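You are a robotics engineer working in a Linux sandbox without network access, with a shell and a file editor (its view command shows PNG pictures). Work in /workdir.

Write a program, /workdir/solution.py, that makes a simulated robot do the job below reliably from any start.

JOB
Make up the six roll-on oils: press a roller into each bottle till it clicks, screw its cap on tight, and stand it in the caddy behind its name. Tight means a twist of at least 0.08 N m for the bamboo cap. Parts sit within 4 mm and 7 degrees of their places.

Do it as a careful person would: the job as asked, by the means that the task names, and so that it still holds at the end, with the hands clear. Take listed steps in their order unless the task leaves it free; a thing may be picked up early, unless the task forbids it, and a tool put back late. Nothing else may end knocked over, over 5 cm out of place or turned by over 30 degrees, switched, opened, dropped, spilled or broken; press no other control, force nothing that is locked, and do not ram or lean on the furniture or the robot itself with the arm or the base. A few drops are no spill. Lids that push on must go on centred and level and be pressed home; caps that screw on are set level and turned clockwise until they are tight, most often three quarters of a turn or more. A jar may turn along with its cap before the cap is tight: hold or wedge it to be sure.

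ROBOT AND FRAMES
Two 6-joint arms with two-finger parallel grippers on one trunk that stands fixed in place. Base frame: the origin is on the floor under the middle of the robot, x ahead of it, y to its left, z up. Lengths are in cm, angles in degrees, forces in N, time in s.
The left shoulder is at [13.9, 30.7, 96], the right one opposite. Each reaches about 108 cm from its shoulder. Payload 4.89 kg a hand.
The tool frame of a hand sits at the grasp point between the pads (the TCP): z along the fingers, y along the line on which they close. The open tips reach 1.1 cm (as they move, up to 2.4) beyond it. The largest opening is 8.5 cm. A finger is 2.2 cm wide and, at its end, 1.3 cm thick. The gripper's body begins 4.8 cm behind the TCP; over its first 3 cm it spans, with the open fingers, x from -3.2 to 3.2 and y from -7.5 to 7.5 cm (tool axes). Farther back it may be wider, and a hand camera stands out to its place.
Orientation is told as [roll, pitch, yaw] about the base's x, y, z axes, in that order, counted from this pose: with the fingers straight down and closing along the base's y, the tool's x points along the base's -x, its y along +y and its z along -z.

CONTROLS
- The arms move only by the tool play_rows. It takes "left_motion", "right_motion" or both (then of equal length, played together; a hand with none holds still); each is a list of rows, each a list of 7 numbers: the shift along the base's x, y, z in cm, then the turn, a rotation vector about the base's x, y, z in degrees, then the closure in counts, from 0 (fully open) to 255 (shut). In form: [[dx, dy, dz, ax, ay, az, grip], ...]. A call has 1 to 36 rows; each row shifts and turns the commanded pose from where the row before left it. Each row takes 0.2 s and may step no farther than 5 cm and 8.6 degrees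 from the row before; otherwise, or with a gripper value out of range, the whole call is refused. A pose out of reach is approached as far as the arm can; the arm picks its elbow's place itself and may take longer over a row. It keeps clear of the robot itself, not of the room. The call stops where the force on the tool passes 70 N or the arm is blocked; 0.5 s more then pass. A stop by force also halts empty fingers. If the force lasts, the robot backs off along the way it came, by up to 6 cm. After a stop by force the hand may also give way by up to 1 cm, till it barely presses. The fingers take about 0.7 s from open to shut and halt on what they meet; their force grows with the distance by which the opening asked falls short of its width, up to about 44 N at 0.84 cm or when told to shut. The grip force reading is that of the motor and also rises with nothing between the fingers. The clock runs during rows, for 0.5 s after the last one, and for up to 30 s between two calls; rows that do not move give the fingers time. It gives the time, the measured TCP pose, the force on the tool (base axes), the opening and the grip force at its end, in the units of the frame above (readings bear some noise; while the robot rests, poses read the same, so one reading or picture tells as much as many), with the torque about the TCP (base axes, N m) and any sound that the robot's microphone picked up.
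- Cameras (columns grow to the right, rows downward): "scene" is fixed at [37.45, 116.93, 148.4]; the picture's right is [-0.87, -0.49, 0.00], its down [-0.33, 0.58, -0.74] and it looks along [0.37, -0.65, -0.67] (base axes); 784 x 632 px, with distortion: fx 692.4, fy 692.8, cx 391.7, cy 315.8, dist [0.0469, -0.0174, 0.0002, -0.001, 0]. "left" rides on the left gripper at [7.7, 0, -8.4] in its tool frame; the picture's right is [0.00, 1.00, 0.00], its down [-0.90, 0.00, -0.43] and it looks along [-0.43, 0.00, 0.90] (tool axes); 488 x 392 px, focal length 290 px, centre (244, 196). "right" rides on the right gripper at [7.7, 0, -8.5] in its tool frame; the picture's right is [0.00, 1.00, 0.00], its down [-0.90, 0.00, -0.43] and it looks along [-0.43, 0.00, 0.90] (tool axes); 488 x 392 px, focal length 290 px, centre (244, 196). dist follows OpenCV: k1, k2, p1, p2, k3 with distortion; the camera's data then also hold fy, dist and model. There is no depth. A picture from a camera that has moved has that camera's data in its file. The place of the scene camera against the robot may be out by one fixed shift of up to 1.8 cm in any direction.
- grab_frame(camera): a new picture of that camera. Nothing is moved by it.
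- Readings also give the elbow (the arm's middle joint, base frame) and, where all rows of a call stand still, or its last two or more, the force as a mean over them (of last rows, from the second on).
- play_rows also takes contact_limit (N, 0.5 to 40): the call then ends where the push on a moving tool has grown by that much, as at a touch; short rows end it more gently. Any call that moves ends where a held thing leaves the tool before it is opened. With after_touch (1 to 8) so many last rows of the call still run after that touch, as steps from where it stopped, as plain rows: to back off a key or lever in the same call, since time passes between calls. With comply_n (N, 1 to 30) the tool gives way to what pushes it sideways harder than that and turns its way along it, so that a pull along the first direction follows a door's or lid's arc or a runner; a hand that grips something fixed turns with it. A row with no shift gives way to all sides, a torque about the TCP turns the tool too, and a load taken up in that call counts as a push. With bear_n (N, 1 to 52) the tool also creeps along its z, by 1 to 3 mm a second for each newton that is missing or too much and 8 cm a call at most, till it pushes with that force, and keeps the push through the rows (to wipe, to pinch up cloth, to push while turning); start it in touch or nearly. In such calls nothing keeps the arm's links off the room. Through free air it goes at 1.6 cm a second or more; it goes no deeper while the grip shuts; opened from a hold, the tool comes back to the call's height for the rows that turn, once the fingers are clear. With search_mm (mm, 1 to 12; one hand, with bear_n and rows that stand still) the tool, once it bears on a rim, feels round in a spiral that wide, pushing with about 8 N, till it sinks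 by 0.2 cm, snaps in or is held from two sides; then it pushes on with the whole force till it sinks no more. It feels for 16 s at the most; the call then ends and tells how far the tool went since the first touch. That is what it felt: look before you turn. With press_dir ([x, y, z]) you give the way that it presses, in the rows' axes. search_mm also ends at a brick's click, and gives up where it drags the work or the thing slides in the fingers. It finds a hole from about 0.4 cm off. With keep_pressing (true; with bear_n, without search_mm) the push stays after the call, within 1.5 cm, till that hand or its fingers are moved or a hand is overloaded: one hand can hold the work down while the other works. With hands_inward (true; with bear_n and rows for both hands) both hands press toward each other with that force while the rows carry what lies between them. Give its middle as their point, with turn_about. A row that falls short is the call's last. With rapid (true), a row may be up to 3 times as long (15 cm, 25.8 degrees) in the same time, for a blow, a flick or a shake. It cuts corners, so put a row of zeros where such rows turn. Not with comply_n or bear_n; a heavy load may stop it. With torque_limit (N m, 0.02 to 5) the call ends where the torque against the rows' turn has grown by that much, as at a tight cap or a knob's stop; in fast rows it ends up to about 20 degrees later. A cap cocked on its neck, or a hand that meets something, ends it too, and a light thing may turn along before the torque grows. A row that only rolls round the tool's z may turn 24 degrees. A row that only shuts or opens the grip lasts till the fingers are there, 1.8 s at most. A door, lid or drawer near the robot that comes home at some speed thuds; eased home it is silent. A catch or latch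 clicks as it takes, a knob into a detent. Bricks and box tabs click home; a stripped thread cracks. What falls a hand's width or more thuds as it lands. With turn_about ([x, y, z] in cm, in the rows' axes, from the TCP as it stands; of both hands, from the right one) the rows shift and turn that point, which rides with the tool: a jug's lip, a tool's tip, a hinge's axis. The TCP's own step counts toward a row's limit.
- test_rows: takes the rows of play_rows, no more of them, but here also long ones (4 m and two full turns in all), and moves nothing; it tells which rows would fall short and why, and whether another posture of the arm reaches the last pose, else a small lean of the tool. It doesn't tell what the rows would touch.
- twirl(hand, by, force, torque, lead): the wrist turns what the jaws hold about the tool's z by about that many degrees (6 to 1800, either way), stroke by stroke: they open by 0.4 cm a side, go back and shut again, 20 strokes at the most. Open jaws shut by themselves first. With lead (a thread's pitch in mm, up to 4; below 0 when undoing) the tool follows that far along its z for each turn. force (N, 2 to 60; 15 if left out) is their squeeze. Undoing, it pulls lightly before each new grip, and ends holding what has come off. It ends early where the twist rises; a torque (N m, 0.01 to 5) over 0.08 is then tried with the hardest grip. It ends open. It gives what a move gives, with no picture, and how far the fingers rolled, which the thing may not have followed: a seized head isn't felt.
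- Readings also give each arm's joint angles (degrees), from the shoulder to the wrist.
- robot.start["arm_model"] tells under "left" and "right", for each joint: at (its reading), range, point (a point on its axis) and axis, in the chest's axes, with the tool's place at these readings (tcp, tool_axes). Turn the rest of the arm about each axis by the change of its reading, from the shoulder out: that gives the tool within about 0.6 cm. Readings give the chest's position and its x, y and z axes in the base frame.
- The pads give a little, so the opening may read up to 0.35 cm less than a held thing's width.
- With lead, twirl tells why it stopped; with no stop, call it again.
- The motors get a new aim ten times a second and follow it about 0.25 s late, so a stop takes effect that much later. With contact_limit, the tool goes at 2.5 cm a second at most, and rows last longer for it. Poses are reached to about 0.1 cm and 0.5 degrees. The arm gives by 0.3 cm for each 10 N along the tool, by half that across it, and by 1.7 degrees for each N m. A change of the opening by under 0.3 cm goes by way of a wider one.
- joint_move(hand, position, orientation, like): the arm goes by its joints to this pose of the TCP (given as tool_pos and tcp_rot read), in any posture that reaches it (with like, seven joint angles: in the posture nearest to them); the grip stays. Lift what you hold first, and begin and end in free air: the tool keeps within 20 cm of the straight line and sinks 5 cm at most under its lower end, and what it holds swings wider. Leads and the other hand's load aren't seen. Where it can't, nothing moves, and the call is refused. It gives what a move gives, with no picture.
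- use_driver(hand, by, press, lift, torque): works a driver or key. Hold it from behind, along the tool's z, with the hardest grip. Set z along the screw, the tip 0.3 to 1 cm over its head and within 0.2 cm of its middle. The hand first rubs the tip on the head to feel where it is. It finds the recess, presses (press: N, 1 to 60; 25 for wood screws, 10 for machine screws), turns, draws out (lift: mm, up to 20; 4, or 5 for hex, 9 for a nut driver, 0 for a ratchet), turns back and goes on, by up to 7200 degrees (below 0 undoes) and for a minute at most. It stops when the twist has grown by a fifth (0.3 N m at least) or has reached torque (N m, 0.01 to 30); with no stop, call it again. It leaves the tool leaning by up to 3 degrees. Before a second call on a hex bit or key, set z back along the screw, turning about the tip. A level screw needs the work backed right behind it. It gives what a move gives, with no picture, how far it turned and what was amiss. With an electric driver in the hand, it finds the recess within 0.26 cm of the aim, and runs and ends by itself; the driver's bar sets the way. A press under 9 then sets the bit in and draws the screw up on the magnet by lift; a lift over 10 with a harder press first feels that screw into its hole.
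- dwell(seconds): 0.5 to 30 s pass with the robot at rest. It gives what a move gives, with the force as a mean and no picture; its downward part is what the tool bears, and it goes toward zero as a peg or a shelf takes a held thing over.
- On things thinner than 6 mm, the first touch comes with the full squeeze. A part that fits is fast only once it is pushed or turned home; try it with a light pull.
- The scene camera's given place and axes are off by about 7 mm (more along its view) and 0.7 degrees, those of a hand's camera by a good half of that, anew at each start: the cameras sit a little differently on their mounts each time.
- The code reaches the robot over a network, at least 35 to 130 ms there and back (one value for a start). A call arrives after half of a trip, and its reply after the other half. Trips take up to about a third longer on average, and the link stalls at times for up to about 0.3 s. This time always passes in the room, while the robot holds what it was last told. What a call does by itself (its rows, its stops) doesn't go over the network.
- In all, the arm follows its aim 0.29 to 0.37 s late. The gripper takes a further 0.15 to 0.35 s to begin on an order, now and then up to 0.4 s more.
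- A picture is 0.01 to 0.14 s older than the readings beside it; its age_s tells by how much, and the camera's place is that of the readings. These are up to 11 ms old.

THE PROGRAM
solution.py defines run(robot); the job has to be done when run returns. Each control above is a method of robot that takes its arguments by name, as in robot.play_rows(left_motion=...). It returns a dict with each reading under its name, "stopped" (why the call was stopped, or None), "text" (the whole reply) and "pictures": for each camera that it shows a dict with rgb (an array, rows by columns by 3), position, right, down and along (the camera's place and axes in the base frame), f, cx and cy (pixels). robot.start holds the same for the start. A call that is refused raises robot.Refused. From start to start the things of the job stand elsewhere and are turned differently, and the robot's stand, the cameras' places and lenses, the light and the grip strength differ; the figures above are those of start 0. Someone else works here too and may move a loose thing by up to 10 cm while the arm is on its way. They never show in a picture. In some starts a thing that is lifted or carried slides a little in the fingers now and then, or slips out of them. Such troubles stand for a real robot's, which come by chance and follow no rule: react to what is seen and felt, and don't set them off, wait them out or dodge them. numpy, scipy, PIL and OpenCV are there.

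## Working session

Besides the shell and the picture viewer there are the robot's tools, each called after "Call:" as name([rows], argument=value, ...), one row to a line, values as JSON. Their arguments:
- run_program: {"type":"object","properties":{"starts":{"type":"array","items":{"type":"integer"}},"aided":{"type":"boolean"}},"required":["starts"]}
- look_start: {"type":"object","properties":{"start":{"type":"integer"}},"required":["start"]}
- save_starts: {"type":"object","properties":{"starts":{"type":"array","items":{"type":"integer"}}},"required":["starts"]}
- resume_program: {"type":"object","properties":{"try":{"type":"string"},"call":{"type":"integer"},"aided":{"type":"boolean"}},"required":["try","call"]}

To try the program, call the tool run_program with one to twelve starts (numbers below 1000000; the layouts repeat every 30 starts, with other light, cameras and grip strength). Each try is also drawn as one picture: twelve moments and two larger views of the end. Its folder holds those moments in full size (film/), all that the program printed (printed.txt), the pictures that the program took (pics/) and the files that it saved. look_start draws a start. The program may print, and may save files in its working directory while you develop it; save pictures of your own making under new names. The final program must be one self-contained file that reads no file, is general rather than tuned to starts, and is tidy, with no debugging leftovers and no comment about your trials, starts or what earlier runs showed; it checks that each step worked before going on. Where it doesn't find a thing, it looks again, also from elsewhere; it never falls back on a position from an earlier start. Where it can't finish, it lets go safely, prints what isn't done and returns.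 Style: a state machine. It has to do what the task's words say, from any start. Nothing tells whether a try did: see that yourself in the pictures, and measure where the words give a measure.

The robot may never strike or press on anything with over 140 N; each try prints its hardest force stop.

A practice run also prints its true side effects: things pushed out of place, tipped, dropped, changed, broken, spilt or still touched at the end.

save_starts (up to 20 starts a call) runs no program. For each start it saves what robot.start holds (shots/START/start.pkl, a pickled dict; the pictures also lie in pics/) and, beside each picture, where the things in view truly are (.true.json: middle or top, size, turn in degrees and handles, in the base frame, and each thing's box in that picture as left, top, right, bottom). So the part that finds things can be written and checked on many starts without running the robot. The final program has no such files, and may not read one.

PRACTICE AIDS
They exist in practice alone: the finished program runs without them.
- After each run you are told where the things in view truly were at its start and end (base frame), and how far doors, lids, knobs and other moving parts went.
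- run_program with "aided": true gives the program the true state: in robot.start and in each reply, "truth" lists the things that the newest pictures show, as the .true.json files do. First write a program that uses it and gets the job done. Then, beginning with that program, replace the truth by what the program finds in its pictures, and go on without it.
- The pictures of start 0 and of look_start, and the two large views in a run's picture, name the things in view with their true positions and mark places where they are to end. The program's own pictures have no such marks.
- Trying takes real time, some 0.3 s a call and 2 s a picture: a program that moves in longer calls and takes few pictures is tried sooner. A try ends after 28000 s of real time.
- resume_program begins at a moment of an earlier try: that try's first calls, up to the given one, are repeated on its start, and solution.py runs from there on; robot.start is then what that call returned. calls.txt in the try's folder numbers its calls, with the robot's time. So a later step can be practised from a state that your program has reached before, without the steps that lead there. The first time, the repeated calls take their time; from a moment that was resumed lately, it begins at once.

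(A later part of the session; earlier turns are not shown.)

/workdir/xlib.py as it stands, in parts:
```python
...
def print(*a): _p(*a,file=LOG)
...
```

Call:
run_program(starts=[20,21,22,23,24,25,26,27,28,29], aided=false)

```text
start 20: the program ran to its end; ended at 1637 s after 701 calls; force stops 0; side effects: none; picture: runs/028_start20/film.png
truly, at the start (base frame, cm): walnut oil caddy middle [94.3, 53.4, 75.6], turned -94.0 degrees; red roll-on bottle middle [84.4, 54.2, 77.7], turned -67.0 degrees; orange roll-on bottle middle [71.3, 63.4, 77.7], turned -81.0 degrees; yellow roll-on bottle middle [81.6, 35.2, 77.7], turned -64.0 degrees; green roll-on bottle middle [83.1, 41.0, 77.7], turned -126.0 degrees; blue roll-on bottle middle [83.4, 48.9, 77.7], turned -38.0 degrees; purple roll-on bottle middle [84.9, 65.1, 77.7], turned -59.0 degrees; roller insert middle [69.1, 67.7, 75.1], turned 160.0 degrees; bamboo cap middle [66.6, 40.2, 75.6], turned -84.0 degrees; roller insert middle [91.8, 75.2, 75.1], turned -12.0 degrees; bamboo cap middle [65.2, 24.6, 75.6], turned -41.0 degrees; roller insert middle [68.2, 51.3, 75.1], turned -114.0 degrees; bamboo cap middle [69.8, 16.7, 75.6], turned 50.0 degrees; roller insert middle [77.6, 68.3, 75.1], turned -45.0 degrees; bamboo cap middle [92.4, 31.2, 75.6], turned -113.0 degrees; roller insert middle [81.5, 99.4, 75.1], turned -108.0 degrees
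truly, at the end (base frame, cm): walnut oil caddy middle [94.1, 53.4, 75.6], turned -93.0 degrees; red roll-on bottle middle [96.1, 67.4, 78.7], turned -81.0 degrees; orange roll-on bottle middle [95.7, 61.6, 78.7], turned -36.0 degrees; yellow roll-on bottle middle [95.4, 56.1, 78.7], turned -108.0 degrees; green roll-on bottle middle [95.1, 50.5, 78.7], turned -141.0 degrees; blue roll-on bottle middle [94.9, 44.9, 78.7], turned 6.0 degrees; purple roll-on bottle middle [94.7, 39.4, 78.7], turned -88.0 degrees; bamboo cap middle [95.4, 56.1, 82.8], turned -73.0 degrees; bamboo cap middle [95.7, 61.6, 82.8], turned 118.0 degrees; bamboo cap middle [95.1, 50.5, 82.8], turned 155.0 degrees; bamboo cap middle [96.1, 67.4, 82.8], turned -57.0 degrees; bamboo cap middle [94.7, 39.4, 82.8], turned -58.0 degrees; bamboo cap middle [94.9, 44.9, 82.8], turned 90.0 degrees; tall bamboo frame middle [84.2, -18.0, 75.5], turned 180.0 degrees; roller holder middle [75.5, 80.5, 74.9], turned -90.0 degrees; clay saucer middle [67.0, -44.0, 74.6], turned -90.0 degrees
6 of 6 oils are made up and stand in the caddy.

start 21: the program ran to its end; ended at 1588 s after 685 calls; force stops 0; side effects: none; picture: runs/028_start21/film.png
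truly, at the start (base frame, cm): walnut oil caddy middle [93.6, 52.7, 75.6], turned -91.0 degrees; red roll-on bottle middle [77.3, 49.3, 77.7], turned -55.0 degrees; orange roll-on bottle middle [69.4, 66.2, 77.7], turned -61.0 degrees; yellow roll-on bottle middle [80.1, 40.1, 77.7], turned 172.0 degrees; green roll-on bottle middle [65.3, 48.2, 77.7], turned -111.0 degrees; blue roll-on bottle middle [70.8, 49.6, 77.7], turned 122.0 degrees; purple roll-on bottle middle [81.9, 62.9, 77.7], turned -78.0 degrees; roller insert middle [76.6, 58.2, 75.1], turned -62.0 degrees; bamboo cap middle [69.9, 42.7, 75.6], turned -67.0 degrees; roller insert middle [85.7, 54.9, 75.1], turned -49.0 degrees; bamboo cap middle [64.8, 28.9, 75.6], turned -71.0 degrees; roller insert middle [65.2, 58.9, 75.1], turned -86.0 degrees; bamboo cap middle [84.6, 15.5, 75.6], turned -83.0 degrees; roller insert middle [97.8, 86.0, 75.1], turned 81.0 degrees; bamboo cap middle [85.7, 43.7, 75.6], turned -108.0 degrees; roller insert middle [97.1, 78.5, 75.1], turned 67.0 degrees
truly, at the end (base frame, cm): walnut oil caddy middle [93.6, 52.7, 75.6], turned -91.0 degrees; red roll-on bottle middle [95.0, 66.7, 78.7], turned -44.0 degrees; orange roll-on bottle middle [95.0, 61.0, 78.7], turned -18.0 degrees; yellow roll-on bottle middle [94.9, 55.5, 78.7], turned 163.0 degrees; green roll-on bottle middle [94.7, 49.9, 78.7], turned -64.0 degrees; blue roll-on bottle middle [94.6, 44.1, 78.7], turned 163.0 degrees; purple roll-on bottle middle [94.4, 38.7, 78.7], turned -108.0 degrees; bamboo cap middle [94.6, 44.1, 82.8], turned 63.0 degrees; bamboo cap middle [94.7, 49.9, 82.8], turned 52.0 degrees; bamboo cap middle [95.0, 61.0, 82.8], turned 79.0 degrees; bamboo cap middle [94.4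, 38.7, 82.8], turned -48.0 degrees; bamboo cap middle [95.0, 66.7, 82.8], turned 31.0 degrees; bamboo cap middle [94.9, 55.5, 82.8], turned -12.0 degrees; tall bamboo frame middle [84.2, -18.0, 75.5], turned 180.0 degrees; roller holder middle [75.5, 80.5, 74.9], turned -90.0 degrees
6 of 6 oils are made up and stand in the caddy.

start 22: the program ran to its end; ended at 1867 s after 782 calls; force stops 0; side effects: none; picture: runs/028_start22/film.png
truly, at the start (base frame, cm): walnut oil caddy middle [94.7, 51.2, 75.6], turned -76.0 degrees; red roll-on bottle middle [79.2, 46.9, 77.7], turned -162.0 degrees; orange roll-on bottle middle [71.8, 61.1, 77.7], turned -122.0 degrees; yellow roll-on bottle middle [72.7, 52.9, 77.7], turned -57.0 degrees; green roll-on bottle middle [66.9, 44.9, 77.7], turned -174.0 degrees; blue roll-on bottle middle [64.0, 54.3, 77.7], turned -172.0 degrees; purple roll-on bottle middle [80.5, 65.4, 77.7], turned -96.0 degrees; roller insert middle [66.7, 67.8, 75.1], turned -17.0 degrees; bamboo cap middle [83.8, 19.9, 75.6], turned -59.0 degrees; roller insert middle [85.7, 77.9, 75.1], turned 176.0 degrees; bamboo cap middle [65.8, 24.1, 75.6], turned -91.0 degrees; roller insert middle [72.0, 92.1, 75.1], turned -146.0 degrees; bamboo cap middle [74.3, 19.2, 75.6], turned -97.0 degrees; roller insert middle [98.8, 72.4, 75.1], turned 126.0 degrees; bamboo cap middle [79.6, 34.3, 75.6], turned -98.0 degrees; roller insert middle [62.7, 67.1, 75.1], turned 109.0 degrees
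truly, at the end (base frame, cm): walnut oil caddy middle [94.7, 51.2, 75.6], turned -76.0 degrees; red roll-on bottle middle [92.4, 65.0, 78.7], turned -149.0 degrees; orange roll-on bottle middle [93.7, 59.7, 78.7], turned -94.0 degrees; yellow roll-on bottle middle [95.1, 54.3, 78.7], turned -18.0 degrees; green roll-on bottle middle [96.5, 48.8, 78.7], turned -131.0 degrees; blue roll-on bottle middle [97.9, 43.4, 78.7], turned 51.0 degrees; purple roll-on bottle middle [99.2, 37.9, 78.7], turned -125.0 degrees; bamboo cap middle [92.4, 65.0, 82.8], turned 45.0 degrees; bamboo cap middle [97.9, 43.4, 82.8], turned -92.0 degrees; bamboo cap middle [96.5, 48.8, 82.8], turned 53.0 degrees; bamboo cap middle [93.7, 59.7, 82.8], turned 51.0 degrees; bamboo cap middle [95.1, 54.3, 82.8], turned -31.0 degrees; bamboo cap middle [99.2, 37.9, 82.8], turned 31.0 degrees; clay saucer middle [67.0, -26.0, 74.6], turned -90.0 degrees; clay saucer middle [67.0, -35.0, 74.6], turned -90.0 degrees; tall bamboo frame middle [84.2, -18.0, 75.5], turned 180.0 degrees
PRESS_ROLLER: the left fingers didn't close on the roller.
6 of 6 oils are made up and stand in the caddy.

start 23: the program ran to its end; ended at 1603 s after 690 calls; force stops 0; side effects: none; picture: runs/028_start23/film.png
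truly, at the start (base frame, cm): walnut oil caddy middle [88.6, 53.2, 75.6], turned -84.0 degrees; red roll-on bottle middle [77.2, 51.8, 77.7], turned -45.0 degrees; orange roll-on bottle middle [70.2, 59.9, 77.7], turned -171.0 degrees; yellow roll-on bottle middle [78.8, 38.3, 77.7], turned -61.0 degrees; green roll-on bottle middle [78.3, 44.3, 77.7], turned -65.0 degrees; blue roll-on bottle middle [73.3, 40.6, 77.7], turned -96.0 degrees; purple roll-on bottle middle [71.1, 51.5, 77.7], turned -88.0 degrees; roller insert middle [91.8, 89.0, 75.1], turned 92.0 degrees; bamboo cap middle [68.9, 45.9, 75.6], turned 0.0 degrees; roller insert middle [82.5, 95.3, 75.1], turned -3.0 degrees; bamboo cap middle [64.1, 29.7, 75.6], turned -64.0 degrees; roller insert middle [100.7, 53.9, 75.1], turned -7.0 degrees; bamboo cap middle [78.4, 13.1, 75.6], turned -83.0 degrees; roller insert middle [84.1, 78.1, 75.1], turned 59.0 degrees; bamboo cap middle [84.1, 28.7, 75.6], turned -92.0 degrees; roller insert middle [93.4, 77.9, 75.1], turned 133.0 degrees
truly, at the end (base frame, cm): walnut oil caddy middle [88.5, 53.2, 75.6], turned -84.0 degrees; red roll-on bottle middle [88.2, 67.3, 78.7], turned -29.0 degrees; orange roll-on bottle middle [88.6, 61.7, 78.7], turned -126.0 degrees; yellow roll-on bottle middle [89.3, 56.1, 78.7], turned -1.0 degrees; green roll-on bottle middle [89.8, 50.6, 78.7], turned -95.0 degrees; blue roll-on bottle middle [90.6, 45.0, 78.7], turned -36.0 degrees; purple roll-on bottle middle [91.2, 39.4, 78.7], turned -162.0 degrees; bamboo cap middle [88.2, 67.3, 82.8], turned 14.0 degrees; bamboo cap middle [91.2, 39.4, 82.8], turned -38.0 degrees; bamboo cap middle [88.6, 61.7, 82.8], turned 81.0 degrees; bamboo cap middle [89.8, 50.6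, 82.8], turned -3.0 degrees; bamboo cap middle [89.3, 56.1, 82.8], turned 55.0 degrees; bamboo cap middle [90.6, 45.0, 82.8], turned 48.0 degrees; clay saucer middle [67.0, -26.0, 74.6], turned -90.0 degrees; clay saucer middle [67.0, -35.0, 74.6], turned -90.0 degrees; tall bamboo frame middle [84.2, -18.0, 75.5], turned 180.0 degrees
6 of 6 oils are made up and stand in the caddy.

start 24: the program ran to its end; ended at 1887 s after 762 calls; force stops 0; side effects: none; picture: runs/028_start24/film.png
truly, at the start (base frame, cm): walnut oil caddy middle [90.9, 53.5, 75.6], turned -80.0 degrees; red roll-on bottle middle [78.7, 51.2, 77.7], turned -89.0 degrees; orange roll-on bottle middle [69.8, 67.2, 77.7], turned -83.0 degrees; yellow roll-on bottle middle [80.7, 40.8, 77.7], turned 108.0 degrees; green roll-on bottle middle [68.1, 33.8, 77.7], turned -2.0 degrees; blue roll-on bottle middle [70.5, 51.0, 77.7], turned -89.0 degrees; purple roll-on bottle middle [76.3, 65.3, 77.7], turned 104.0 degrees; roller insert middle [76.6, 55.4, 75.1], turned 75.0 degrees; bamboo cap middle [85.3, 21.8, 75.6], turned -19.0 degrees; roller insert middle [71.7, 92.7, 75.1], turned -58.0 degrees; bamboo cap middle [68.1, 25.1, 75.6], turned -79.0 degrees; roller insert middle [72.3, 59.8, 75.1], turned 136.0 degrees; bamboo cap middle [73.4, 19.1, 75.6], turned -56.0 degrees; roller insert middle [66.7, 59.4, 75.1], turned -93.0 degrees; bamboo cap middle [72.8, 35.9, 75.6], turned -61.0 degrees; roller insert middle [61.4, 55.4, 75.1], turned 91.0 degrees
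truly, at the end (base frame, cm): walnut oil caddy middle [90.9, 53.5, 75.6], turned -80.0 degrees; red roll-on bottle middle [89.7, 67.6, 78.7], turned -74.0 degrees; orange roll-on bottle middle [90.7, 61.9, 78.7], turned -47.0 degrees; yellow roll-on bottle middle [91.7, 56.4, 78.7], turned 62.0 degrees; green roll-on bottle middle [92.7, 51.0, 78.7], turned 72.0 degrees; blue roll-on bottle middle [93.6, 45.4, 78.7], turned -29.0 degrees; purple roll-on bottle middle [94.5, 40.0, 78.7], turned 74.0 degrees; bamboo cap middle [91.7, 56.4, 82.8], turned 84.0 degrees; bamboo cap middle [92.7, 51.0, 82.8], turned 71.0 degrees; bamboo cap middle [93.6, 45.4, 82.8], turned 106.0 degrees; bamboo cap middle [89.7, 67.6, 82.8], turned 30.0 degrees; bamboo cap middle [94.5, 40.0, 82.8], turned 19.0 degrees; bamboo cap middle [90.7, 61.9, 82.8], turned 59.0 degrees; tall bamboo frame middle [84.2, -18.0, 75.5], turned 180.0 degrees; roller holder middle [75.5, 80.5, 74.9], turned -90.0 degrees
SEAT_CAP: the left fingers didn't close on the cap.
6 of 6 oils are made up and stand in the caddy.

start 25: the program ran to its end; ended at 2004 s after 853 calls; force stops 0; side effects: none; picture: runs/028_start25/film.png
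truly, at the start (base frame, cm): walnut oil caddy middle [88.8, 51.1, 75.6], turned -93.0 degrees; red roll-on bottle middle [78.9, 53.0, 77.7], turned -78.0 degrees; orange roll-on bottle middle [79.4, 67.3, 77.7], turned 46.0 degrees; yellow roll-on bottle middle [79.5, 39.3, 77.7], turned -39.0 degrees; green roll-on bottle middle [70.4, 36.0, 77.7], turned -154.0 degrees; blue roll-on bottle middle [68.8, 54.5, 77.7], turned -101.0 degrees; purple roll-on bottle middle [80.2, 59.2, 77.7], turned -59.0 degrees; roller insert middle [85.5, 80.6, 75.1], turned -26.0 degrees; bamboo cap middle [63.2, 32.9, 75.6], turned -80.0 degrees; roller insert middle [92.3, 82.9, 75.1], turned -81.0 degrees; bamboo cap middle [72.6, 30.9, 75.6], turned 92.0 degrees; roller insert middle [85.7, 75.2, 75.1], turned 122.0 degrees; bamboo cap middle [64.9, 22.9, 75.6], turned -101.0 degrees; roller insert middle [74.5, 95.1, 75.1], turned 40.0 degrees; bamboo cap middle [88.7, 29.1, 75.6], turned -87.0 degrees; roller insert middle [63.8, 79.2, 75.1], turned -139.0 degrees
truly, at the end (base frame, cm): walnut oil caddy middle [88.9, 51.1, 75.6], turned -93.0 degrees; red roll-on bottle middle [90.8, 65.0, 78.7], turned -71.0 degrees; orange roll-on bottle middle [90.5, 59.4, 78.7], turned 71.0 degrees; yellow roll-on bottle middle [90.3, 53.9, 78.7], turned 25.0 degrees; green roll-on bottle middle [89.9, 48.2, 78.7], turned -93.0 degrees; blue roll-on bottle middle [89.6, 42.7, 78.7], turned -115.0 degrees; purple roll-on bottle middle [89.2, 37.0, 78.7], turned -94.0 degrees; bamboo cap middle [89.6, 42.7, 82.8], turned 98.0 degrees; bamboo cap middle [90.5, 59.4, 82.8], turned 134.0 degrees; bamboo cap middle [89.9, 48.2, 82.8], turned 34.0 degrees; bamboo cap middle [89.2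, 37.0, 82.8], turned -91.0 degrees; bamboo cap middle [90.8, 65.0, 82.8], turned 57.0 degrees; bamboo cap middle [90.3, 53.9, 82.8], turned 92.0 degrees; tall bamboo frame middle [84.2, -18.0, 75.5], turned 180.0 degrees; roller holder middle [75.5, 80.5, 74.9], turned -90.0 degrees
CLAMP: the bottle is no longer in the fingers.
SCREW_CAP: the cap didn't take its thread.
6 of 6 oils are made up and stand in the caddy.

start 26: the program ran to its end; ended at 1942 s after 802 calls; force stops 0; side effects: none; picture: runs/028_start26/film.png
truly, at the start (base frame, cm): walnut oil caddy middle [91.8, 56.4, 75.6], turned -84.0 degrees; red roll-on bottle middle [80.5, 53.1, 77.7], turned -64.0 degrees; orange roll-on bottle middle [78.0, 66.9, 77.7], turned -130.0 degrees; yellow roll-on bottle middle [82.5, 46.5, 77.7], turned -53.0 degrees; green roll-on bottle middle [73.6, 41.1, 77.7], turned 161.0 degrees; blue roll-on bottle middle [72.1, 50.5, 77.7], turned -114.0 degrees; purple roll-on bottle middle [73.0, 62.0, 77.7], turned -82.0 degrees; roller insert middle [77.6, 60.2, 75.1], turned 76.0 degrees; bamboo cap middle [66.5, 41.8, 75.6], turned -101.0 degrees; roller insert middle [85.5, 80.6, 75.1], turned -130.0 degrees; bamboo cap middle [70.1, 32.1, 75.6], turned -62.0 degrees; roller insert middle [65.5, 57.0, 75.1], turned 170.0 degrees; bamboo cap middle [64.3, 21.8, 75.6], turned -83.0 degrees; roller insert middle [65.8, 52.0, 75.1], turned -116.0 degrees; bamboo cap middle [80.8, 38.6, 75.6], turned -62.0 degrees; roller insert middle [61.5, 63.4, 75.1], turned 129.0 degrees
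truly, at the end (base frame, cm): walnut oil caddy middle [91.8, 56.4, 75.6], turned -84.0 degrees; red roll-on bottle middle [91.4, 70.4, 78.7], turned -50.0 degrees; orange roll-on bottle middle [92.0, 65.0, 78.7], turned -138.0 degrees; yellow roll-on bottle middle [92.7, 59.4, 78.7], turned -22.0 degrees; green roll-on bottle middle [93.3, 53.7, 78.7], turned -139.0 degrees; blue roll-on bottle middle [94.0, 48.1, 78.7], turned -51.0 degrees; purple roll-on bottle middle [94.5, 42.7, 78.7], turned -98.0 degrees; bamboo cap middle [93.3, 53.7, 82.8], turned 37.0 degrees; bamboo cap middle [92.0, 65.0, 82.8], turned 49.0 degrees; bamboo cap middle [94.0, 48.1, 82.8], turned 40.0 degrees; bamboo cap middle [92.7, 59.4, 82.8], turned 13.0 degrees; bamboo cap middle [94.5, 42.7, 82.8], turned -75.0 degrees; bamboo cap middle [91.4, 70.4, 82.8], turned -76.0 degrees; clay saucer middle [67.0, -26.0, 74.6], turned -90.0 degrees; tall bamboo frame middle [84.2, -18.0, 75.5], turned 180.0 degrees; roller holder middle [75.5, 80.5, 74.9], turned -90.0 degrees
PRESS_ROLLER: the left fingers didn't close on the roller.
6 of 6 oils are made up and stand in the caddy.

start 27: the program ran to its end; ended at 1645 s after 698 calls; force stops 0; side effects: none; picture: runs/028_start27/film.png
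truly, at the start (base frame, cm): walnut oil caddy middle [93.6, 51.4, 75.6], turned -81.0 degrees; red roll-on bottle middle [80.3, 52.4, 77.7], turned -62.0 degrees; orange roll-on bottle middle [82.1, 66.2, 77.7], turned 91.0 degrees; yellow roll-on bottle middle [80.7, 36.2, 77.7], turned 79.0 degrees; green roll-on bottle middle [70.8, 57.9, 77.7], turned 121.0 degrees; blue roll-on bottle middle [83.1, 44.1, 77.7], turned 16.0 degrees; purple roll-on bottle middle [83.0, 59.3, 77.7], turned -104.0 degrees; roller insert middle [87.2, 84.8, 75.1], turned 166.0 degrees; bamboo cap middle [63.2, 38.5, 75.6], turned -108.0 degrees; roller insert middle [68.3, 67.0, 75.1], turned -1.0 degrees; bamboo cap middle [66.3, 28.1, 75.6], turned 49.0 degrees; roller insert middle [80.5, 95.6, 75.1], turned -106.0 degrees; bamboo cap middle [86.1, 16.3, 75.6], turned 178.0 degrees; roller insert middle [70.9, 95.3, 75.1], turned 142.0 degrees; bamboo cap middle [77.2, 41.4, 75.6], turned -89.0 degrees; roller insert middle [66.3, 70.8, 75.1], turned -161.0 degrees
truly, at the end (base frame, cm): walnut oil caddy middle [93.6, 51.4, 75.6], turned -81.0 degrees; red roll-on bottle middle [92.5, 65.4, 78.7], turned -123.0 degrees; orange roll-on bottle middle [93.3, 59.8, 78.7], turned 69.0 degrees; yellow roll-on bottle middle [94.2, 54.3, 78.7], turned 154.0 degrees; green roll-on bottle middle [95.3, 48.8, 78.7], turned 32.0 degrees; blue roll-on bottle middle [96.2, 43.2, 78.7], turned -45.0 degrees; purple roll-on bottle middle [97.2, 37.8, 78.7], turned -123.0 degrees; bamboo cap middle [95.3, 48.8, 82.8], turned -110.0 degrees; bamboo cap middle [94.2, 54.3, 82.8], turned -162.0 degrees; bamboo cap middle [96.2, 43.2, 82.8], turned -135.0 degrees; bamboo cap middle [97.2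, 37.8, 82.8], turned -3.0 degrees; bamboo cap middle [93.3, 59.8, 82.8], turned -78.0 degrees; bamboo cap middle [92.5, 65.4, 82.8], turned 9.0 degrees; clay saucer middle [67.0, -26.0, 74.6], turned -90.0 degrees; clay saucer middle [67.0, -35.0, 74.6], turned -90.0 degrees; tall bamboo frame middle [84.2, -18.0, 75.5], turned 180.0 degrees
6 of 6 oils are made up and stand in the caddy.

start 28: the program ran to its end; ended at 1619 s after 652 calls; force stops 0; side effects: none; picture: runs/028_start28/film.png
truly, at the start (base frame, cm): walnut oil caddy middle [88.1, 48.3, 75.6], turned -91.0 degrees; red roll-on bottle middle [79.7, 55.2, 77.7], turned 50.0 degrees; orange roll-on bottle middle [78.6, 67.2, 77.7], turned 27.0 degrees; yellow roll-on bottle middle [78.0, 46.5, 77.7], turned 111.0 degrees; green roll-on bottle middle [63.5, 48.9, 77.7], turned -123.0 degrees; blue roll-on bottle middle [72.9, 47.0, 77.7], turned -111.0 degrees; purple roll-on bottle middle [72.2, 55.7, 77.7], turned -24.0 degrees; roller insert middle [66.0, 66.8, 75.1], turned 51.0 degrees; bamboo cap middle [66.1, 33.4, 75.6], turned -106.0 degrees; roller insert middle [96.8, 72.2, 75.1], turned 178.0 degrees; bamboo cap middle [72.2, 31.2, 75.6], turned -108.0 degrees; roller insert middle [67.6, 42.9, 75.1], turned 90.0 degrees; bamboo cap middle [64.7, 25.5, 75.6], turned -107.0 degrees; roller insert middle [89.5, 80.5, 75.1], turned -72.0 degrees; bamboo cap middle [72.3, 37.4, 75.6], turned -76.0 degrees; roller insert middle [95.5, 53.4, 75.1], turned 130.0 degrees
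truly, at the end (base frame, cm): walnut oil caddy middle [87.9, 48.2, 75.6], turned -91.0 degrees; red roll-on bottle middle [89.3, 62.2, 78.7], turned 64.0 degrees; orange roll-on bottle middle [89.2, 56.5, 78.7], turned 52.0 degrees; yellow roll-on bottle middle [89.1, 50.9, 78.7], turned 159.0 degrees; green roll-on bottle middle [89.0, 45.4, 78.7], turned -79.0 degrees; blue roll-on bottle middle [88.8, 39.7, 78.7], turned -110.0 degrees; purple roll-on bottle middle [88.7, 34.2, 78.7], turned 4.0 degrees; bamboo cap middle [88.7, 34.2, 82.8], turned 28.0 degrees; bamboo cap middle [89.2, 56.5, 82.8], turned -18.0 degrees; bamboo cap middle [89.0, 45.4, 82.8], turned 28.0 degrees; bamboo cap middle [89.1, 50.9, 82.8], turned 62.0 degrees; bamboo cap middle [89.3, 62.2, 82.8], turned -47.0 degrees; bamboo cap middle [88.8, 39.7, 82.8], turned -11.0 degrees; clay saucer middle [67.0, -26.0, 74.6], turned -90.0 degrees; clay saucer middle [67.0, -35.0, 74.6], turned -90.0 degrees; tall bamboo frame middle [84.2, -18.0, 75.5], turned 180.0 degrees
6 of 6 oils are made up and stand in the caddy.

start 29: the program ran to its end; ended at 1630 s after 682 calls; force stops 0; side effects: none; picture: runs/028_start29/film.png
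truly, at the start (base frame, cm): walnut oil caddy middle [94.5, 50.4, 75.6], turned -102.0 degrees; red roll-on bottle middle [80.9, 56.6, 77.7], turned -163.0 degrees; orange roll-on bottle middle [71.0, 66.3, 77.7], turned 20.0 degrees; yellow roll-on bottle middle [77.5, 35.7, 77.7], turned -54.0 degrees; green roll-on bottle middle [81.2, 42.1, 77.7], turned -126.0 degrees; blue roll-on bottle middle [75.9, 67.1, 77.7], turned -73.0 degrees; purple roll-on bottle middle [78.1, 62.2, 77.7], turned -76.0 degrees; roller insert middle [63.1, 70.8, 75.1], turned -145.0 degrees; bamboo cap middle [64.1, 40.0, 75.6], turned -163.0 degrees; roller insert middle [102.8, 71.2, 75.1], turned 57.0 degrees; bamboo cap middle [69.2, 31.3, 75.6], turned -98.0 degrees; roller insert middle [67.6, 83.2, 75.1], turned 137.0 degrees; bamboo cap middle [71.2, 16.2, 75.6], turned -57.0 degrees; roller insert middle [80.2, 66.5, 75.1], turned -85.0 degrees; bamboo cap middle [70.0, 41.9, 75.6], turned -99.0 degrees; roller insert middle [76.2, 41.8, 75.1], turned 107.0 degrees
truly, at the end (base frame, cm): walnut oil caddy middle [94.5, 50.4, 75.6], turned -102.0 degrees; red roll-on bottle middle [98.7, 63.9, 78.7], turned -133.0 degrees; orange roll-on bottle middle [97.5, 58.3, 78.7], turned 49.0 degrees; yellow roll-on bottle middle [96.2, 53.0, 78.7], turned 3.0 degrees; green roll-on bottle middle [95.1, 47.4, 78.7], turned -128.0 degrees; blue roll-on bottle middle [93.9, 42.0, 78.7], turned -57.0 degrees; purple roll-on bottle middle [92.6, 36.5, 78.7], turned -55.0 degrees; bamboo cap middle [97.5, 58.3, 82.8], turned -43.0 degrees; bamboo cap middle [98.7, 63.9, 82.8], turned 0.0 degrees; bamboo cap middle [93.9, 42.0, 82.8], turned 48.0 degrees; bamboo cap middle [92.6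, 36.5, 82.8], turned -45.0 degrees; bamboo cap middle [95.1, 47.4, 82.8], turned 76.0 degrees; bamboo cap middle [96.2, 53.0, 82.8], turned -155.0 degrees; tall bamboo frame middle [84.2, -18.0, 75.5], turned 180.0 degrees; roller holder middle [75.5, 80.5, 74.9], turned -90.0 degrees
6 of 6 oils are made up and stand in the caddy.
```

```bash
cd /workdir && ls runs/028_start25 runs/028_start25/film | head -40; cmp solution.py final_v3.py && echo same; head -c 1500 runs/028_start25/calls.txt; cat runs/028_start25/printed.txt
```

```text
runs/028_start25:
calls.txt
film
film.png
pics
printed.txt
solution.py

runs/028_start25/film:
00_0s.png
01_53s.png
02_115s.png
03_199s.png
04_317s.png
05_496s.png
06_689s.png
07_902s.png
08_1117s.png
09_1380s.png
10_1702s.png
11_2004s.png
same
1 1.7 s play_rows
2 6.4 s joint_move
3 7.7 s play_rows
4 9.6 s play_rows
5 14.4 s play_rows
6 14.4 s grab_frame
7 17.2 s play_rows
8 17.2 s grab_frame
9 20.0 s play_rows
10 20.0 s grab_frame
11 22.8 s play_rows
12 22.9 s grab_frame
13 25.6 s play_rows
14 25.7 s grab_frame
15 28.4 s play_rows
16 28.5 s grab_frame
17 31.0 s play_rows
18 31.1 s grab_frame
19 34.0 s play_rows
20 34.1 s grab_frame
21 37.0 s play_rows
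22 37.1 s grab_frame
23 40.0 s play_rows
24 40.1 s grab_frame
25 43.0 s play_rows
26 43.1 s grab_frame
27 47.1 s play_rows
28 47.1 s grab_frame
29 53.3 s play_rows
30 53.4 s grab_frame
31 56.5 s play_rows
32 56.6 s grab_frame
33 69.5 s play_rows
34 71.6 s play_rows
35 75.7 s play_rows
36 76.8 s play_rows
37 77.9 s play_rows
38 79.0 s play_rows
39 82.5 s play_rows
40 87.8 s play_rows
41 89.8 s play_rows
42 89.8 s grab_frame
43 94.2 s play_rows
44 94.3 s grab_frame
45 98.6 s play_rows
46 98.7 s grab_frame
47 103.3 s play_rows
48 105.1 s play_rows
49 109.0 s play_rows
50 110.3 s play_rows
51 112.3 s play_rows
52 113.6 s play_rows
53 115.4 s play_rows
54 116.7 s play_rows
55 119.6 s play_rows
56 121.3 s play_rows
57 121.4 s grab_frame
58 124.1 s play_rows
59 124.2 s grab_frame
60 126.9 s play_rows
61 127.0 s grab_frame
62 129.8 s play_rows
63 129.8 s grab_frame
64 132.6 s play_rows
65 132.6 s grab_frame
66 135.4 s play_rows
67 135.4 s grab_frame
68 138.0 s play_rows
69 138.1 s grab_frame
70 141.0 s play_rows
71 141.1 s grab_frame
72 144.0 s play_rows
73 144.1 s grab_frameCLAMP: the bottle is no longer in the fingers.
SCREW_CAP: the cap didn't take its thread.
6 of 6 oils are made up and stand in the caddy.
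```

View /workdir/runs/028_start25/film.png

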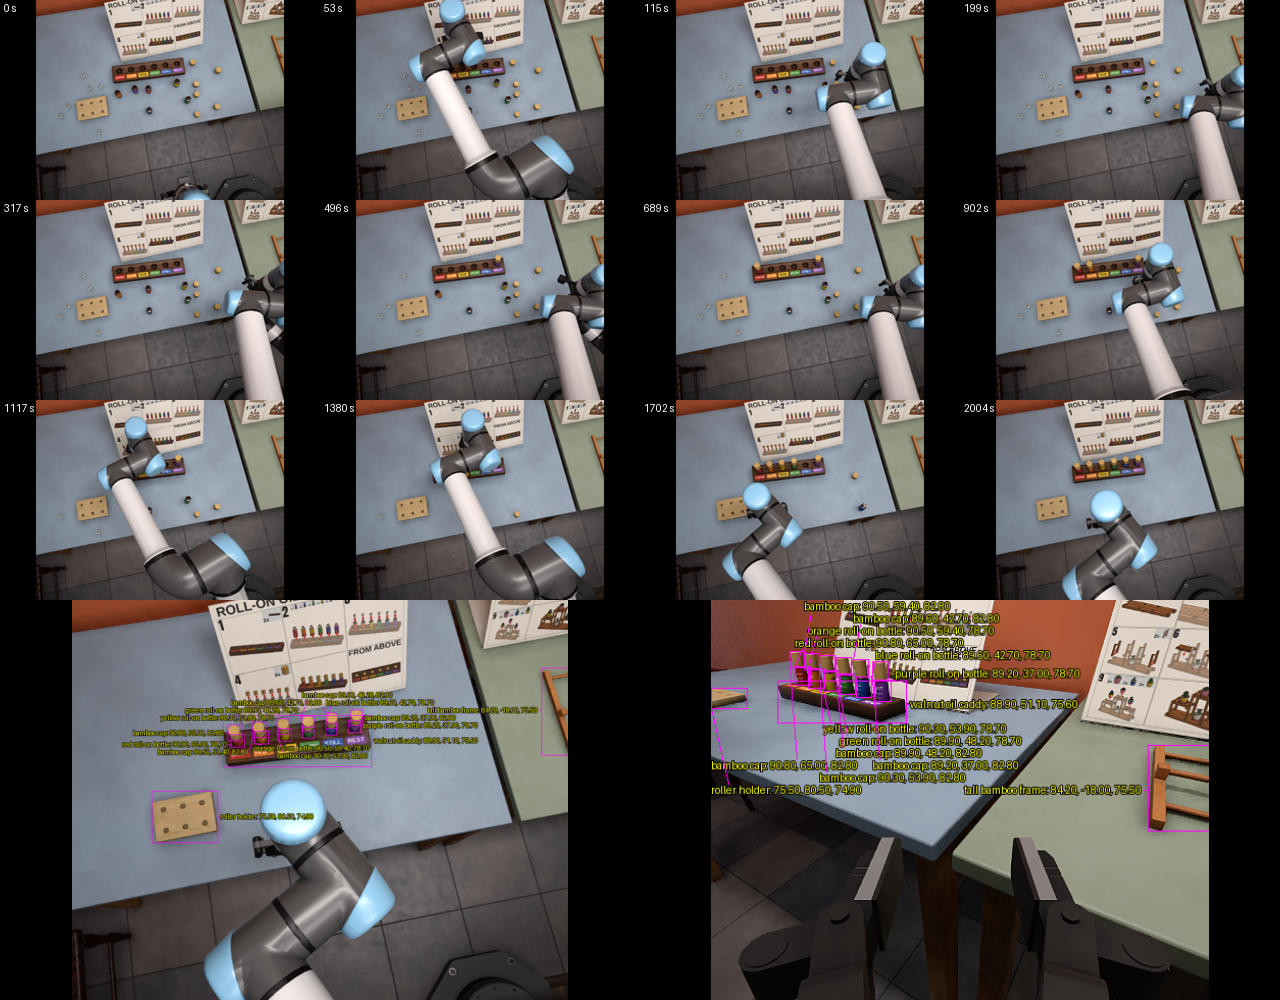

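```bash
cd /workdir && cat > _m.py <<'EOF'
import numpy as np, glob
from PIL import Image, ImageDraw
ends = {
20: ((94.1,53.4,-93), [(96.1,67.4),(95.7,61.6),(95.4,56.1),(95.1,50.5),(94.9,44.9),(94.7,39.4)]),
21: ((93.6,52.7,-91), [(95.0,66.7),(95.0,61.0),(94.9,55.5),(94.7,49.9),(94.6,44.1),(94.4,38.7)]),
22: ((94.7,51.2,-76), [(92.4,65.0),(93.7,59.7),(95.1,54.3),(96.5,48.8),(97.9,43.4),(99.2,37.9)]),
23: ((88.5,53.2,-84), [(88.2,67.3),(88.6,61.7),(89.3,56.1),(89.8,50.6),(90.6,45.0),(91.2,39.4)]),
24: ((90.9,53.5,-80), [(89.7,67.6),(90.7,61.9),(91.7,56.4),(92.7,51.0),(93.6,45.4),(94.5,40.0)]),
25: ((88.9,51.1,-93), [(90.8,65.0),(90.5,59.4),(90.3,53.9),(89.9,48.2),(89.6,42.7),(89.2,37.0)]),
26: ((91.8,56.4,-84), [(91.4,70.4),(92.0,65.0),(92.7,59.4),(93.3,53.7),(94.0,48.1),(94.5,42.7)]),
27: ((93.6,51.4,-81), [(92.5,65.4),(93.3,59.8),(94.2,54.3),(95.3,48.8),(96.2,43.2),(97.2,37.8)]),
28: ((87.9,48.2,-91), [(89.3,62.2),(89.2,56.5),(89.1,50.9),(89.0,45.4),(88.8,39.7),(88.7,34.2)]),
29: ((94.5,50.4,-102), [(98.7,63.9),(97.5,58.3),(96.2,53.0),(95.1,47.4),(93.9,42.0),(92.6,36.5)]),
}
for s,((x,y,a),b) in ends.items():
    a=np.radians(a); u=np.array([np.cos(a),np.sin(a)]); v=np.array([-u[1],u[0]])
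    holes=np.array([[x,y]+u*(i-2.5)*5.6+v*1.2 for i in range(6)])
    print(s, np.round(10*np.linalg.norm(holes-b,axis=1),1))
ims=[]
for s in ends:
    f=sorted(glob.glob(f'runs/028_start{s}/film/*.png'))[-1]
    im=Image.open(f).convert('RGB'); w,h=im.size
    im=im.crop((0,int(h*.05),w,int(h*.72))); im=im.resize((620,int(620*im.size[1]/im.size[0])))
    ImageDraw.Draw(im).text((4,4),str(s),fill='yellow'); ims.append(im)
w,h=ims[0].size
M=Image.new('RGB',(3*w,4*h))
for i,im in enumerate(ims): M.paste(im,((i%3)*w,(i//3)*h))
M.save('ends_028.png'); print(M.size)
EOF
python _m.py
```

```text
20 [1.1 1.3 0.6 0.7 0.6 1.4]
21 [0.5 0.9 0.6 0.5 1.9 1.6]
22 [1.1 1.4 1.3 0.5 0.6 0.5]
23 [0.6 2.2 1.  2.  0.4 0.4]
24 [1.2 1.1 1.2 1.4 0.7 0.8]
25 [0.4 0.5 0.9 0.7 0.8 1.7]
26 [1.4 1.7 0.9 0.4 1.5 1.1]
27 [1.  1.9 1.6 0.8 1.4 2.3]
28 [0.5 0.9 0.9 0.5 1.7 1.6]
29 [1.3 1.  1.2 0.1 0.7 1.7]
(1860, 1036)
```

View /workdir/ends_028.png

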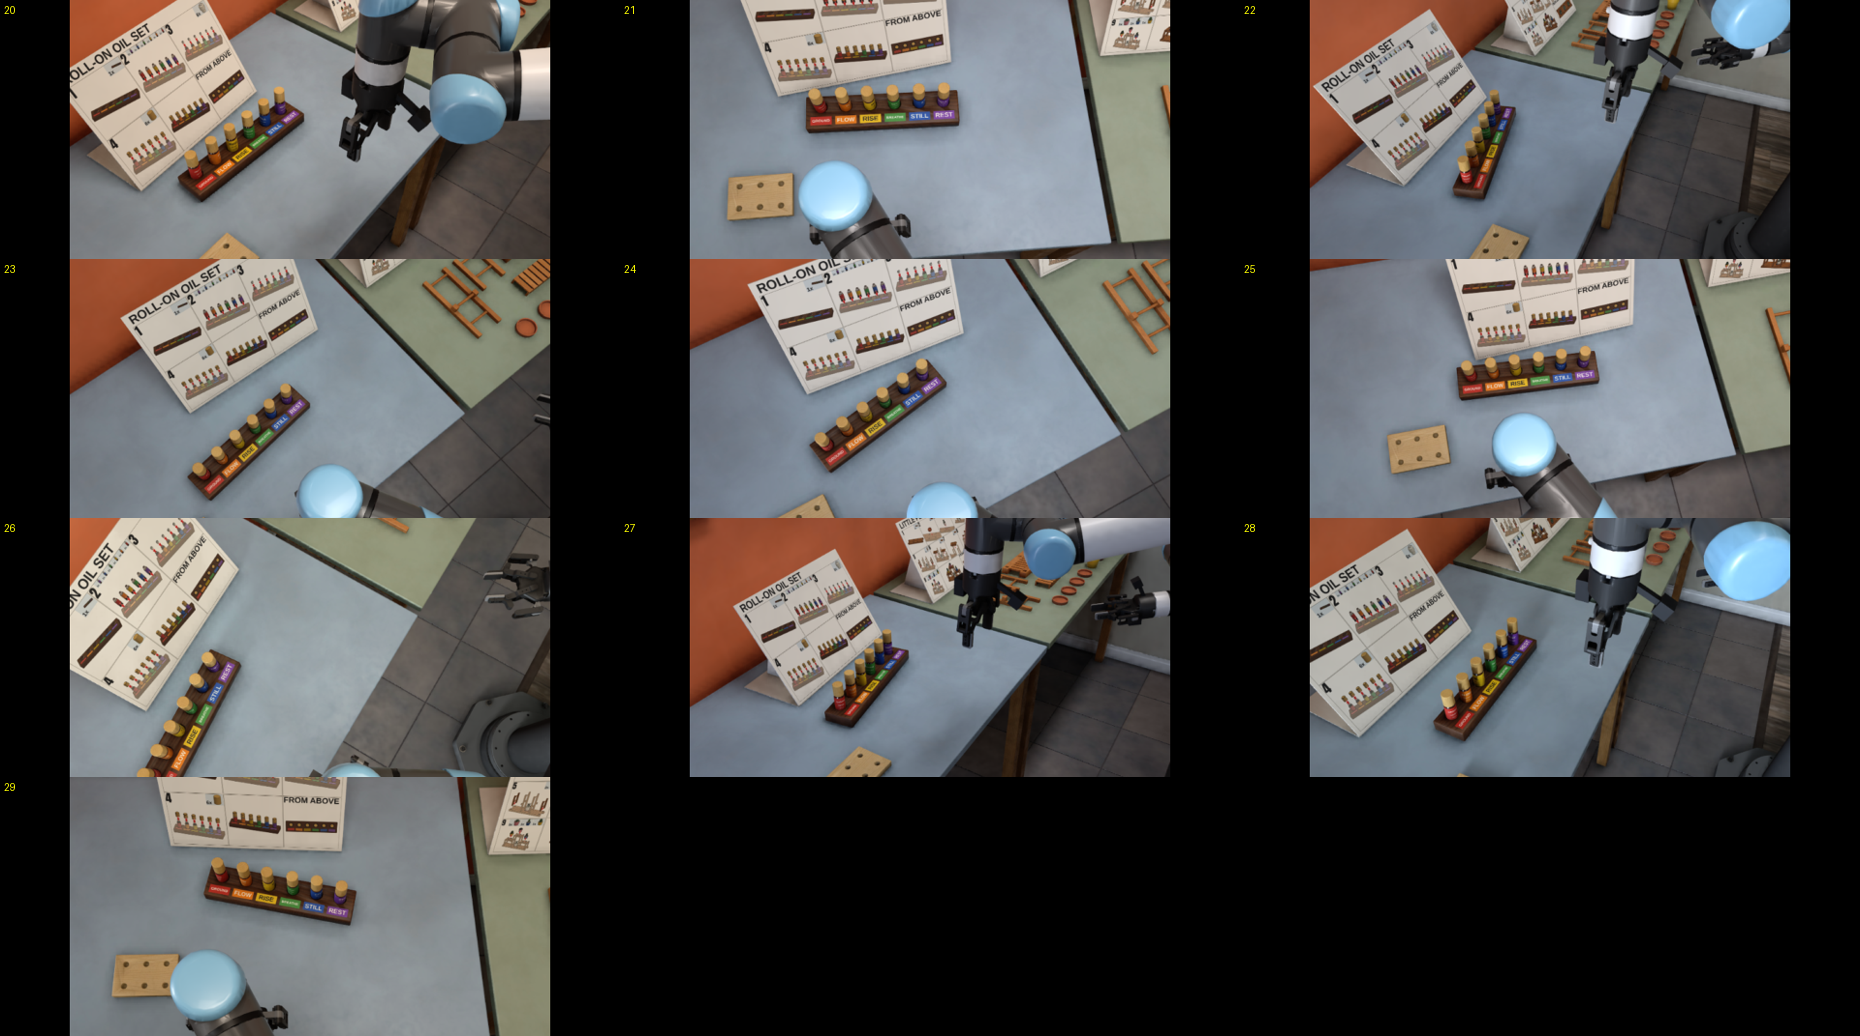

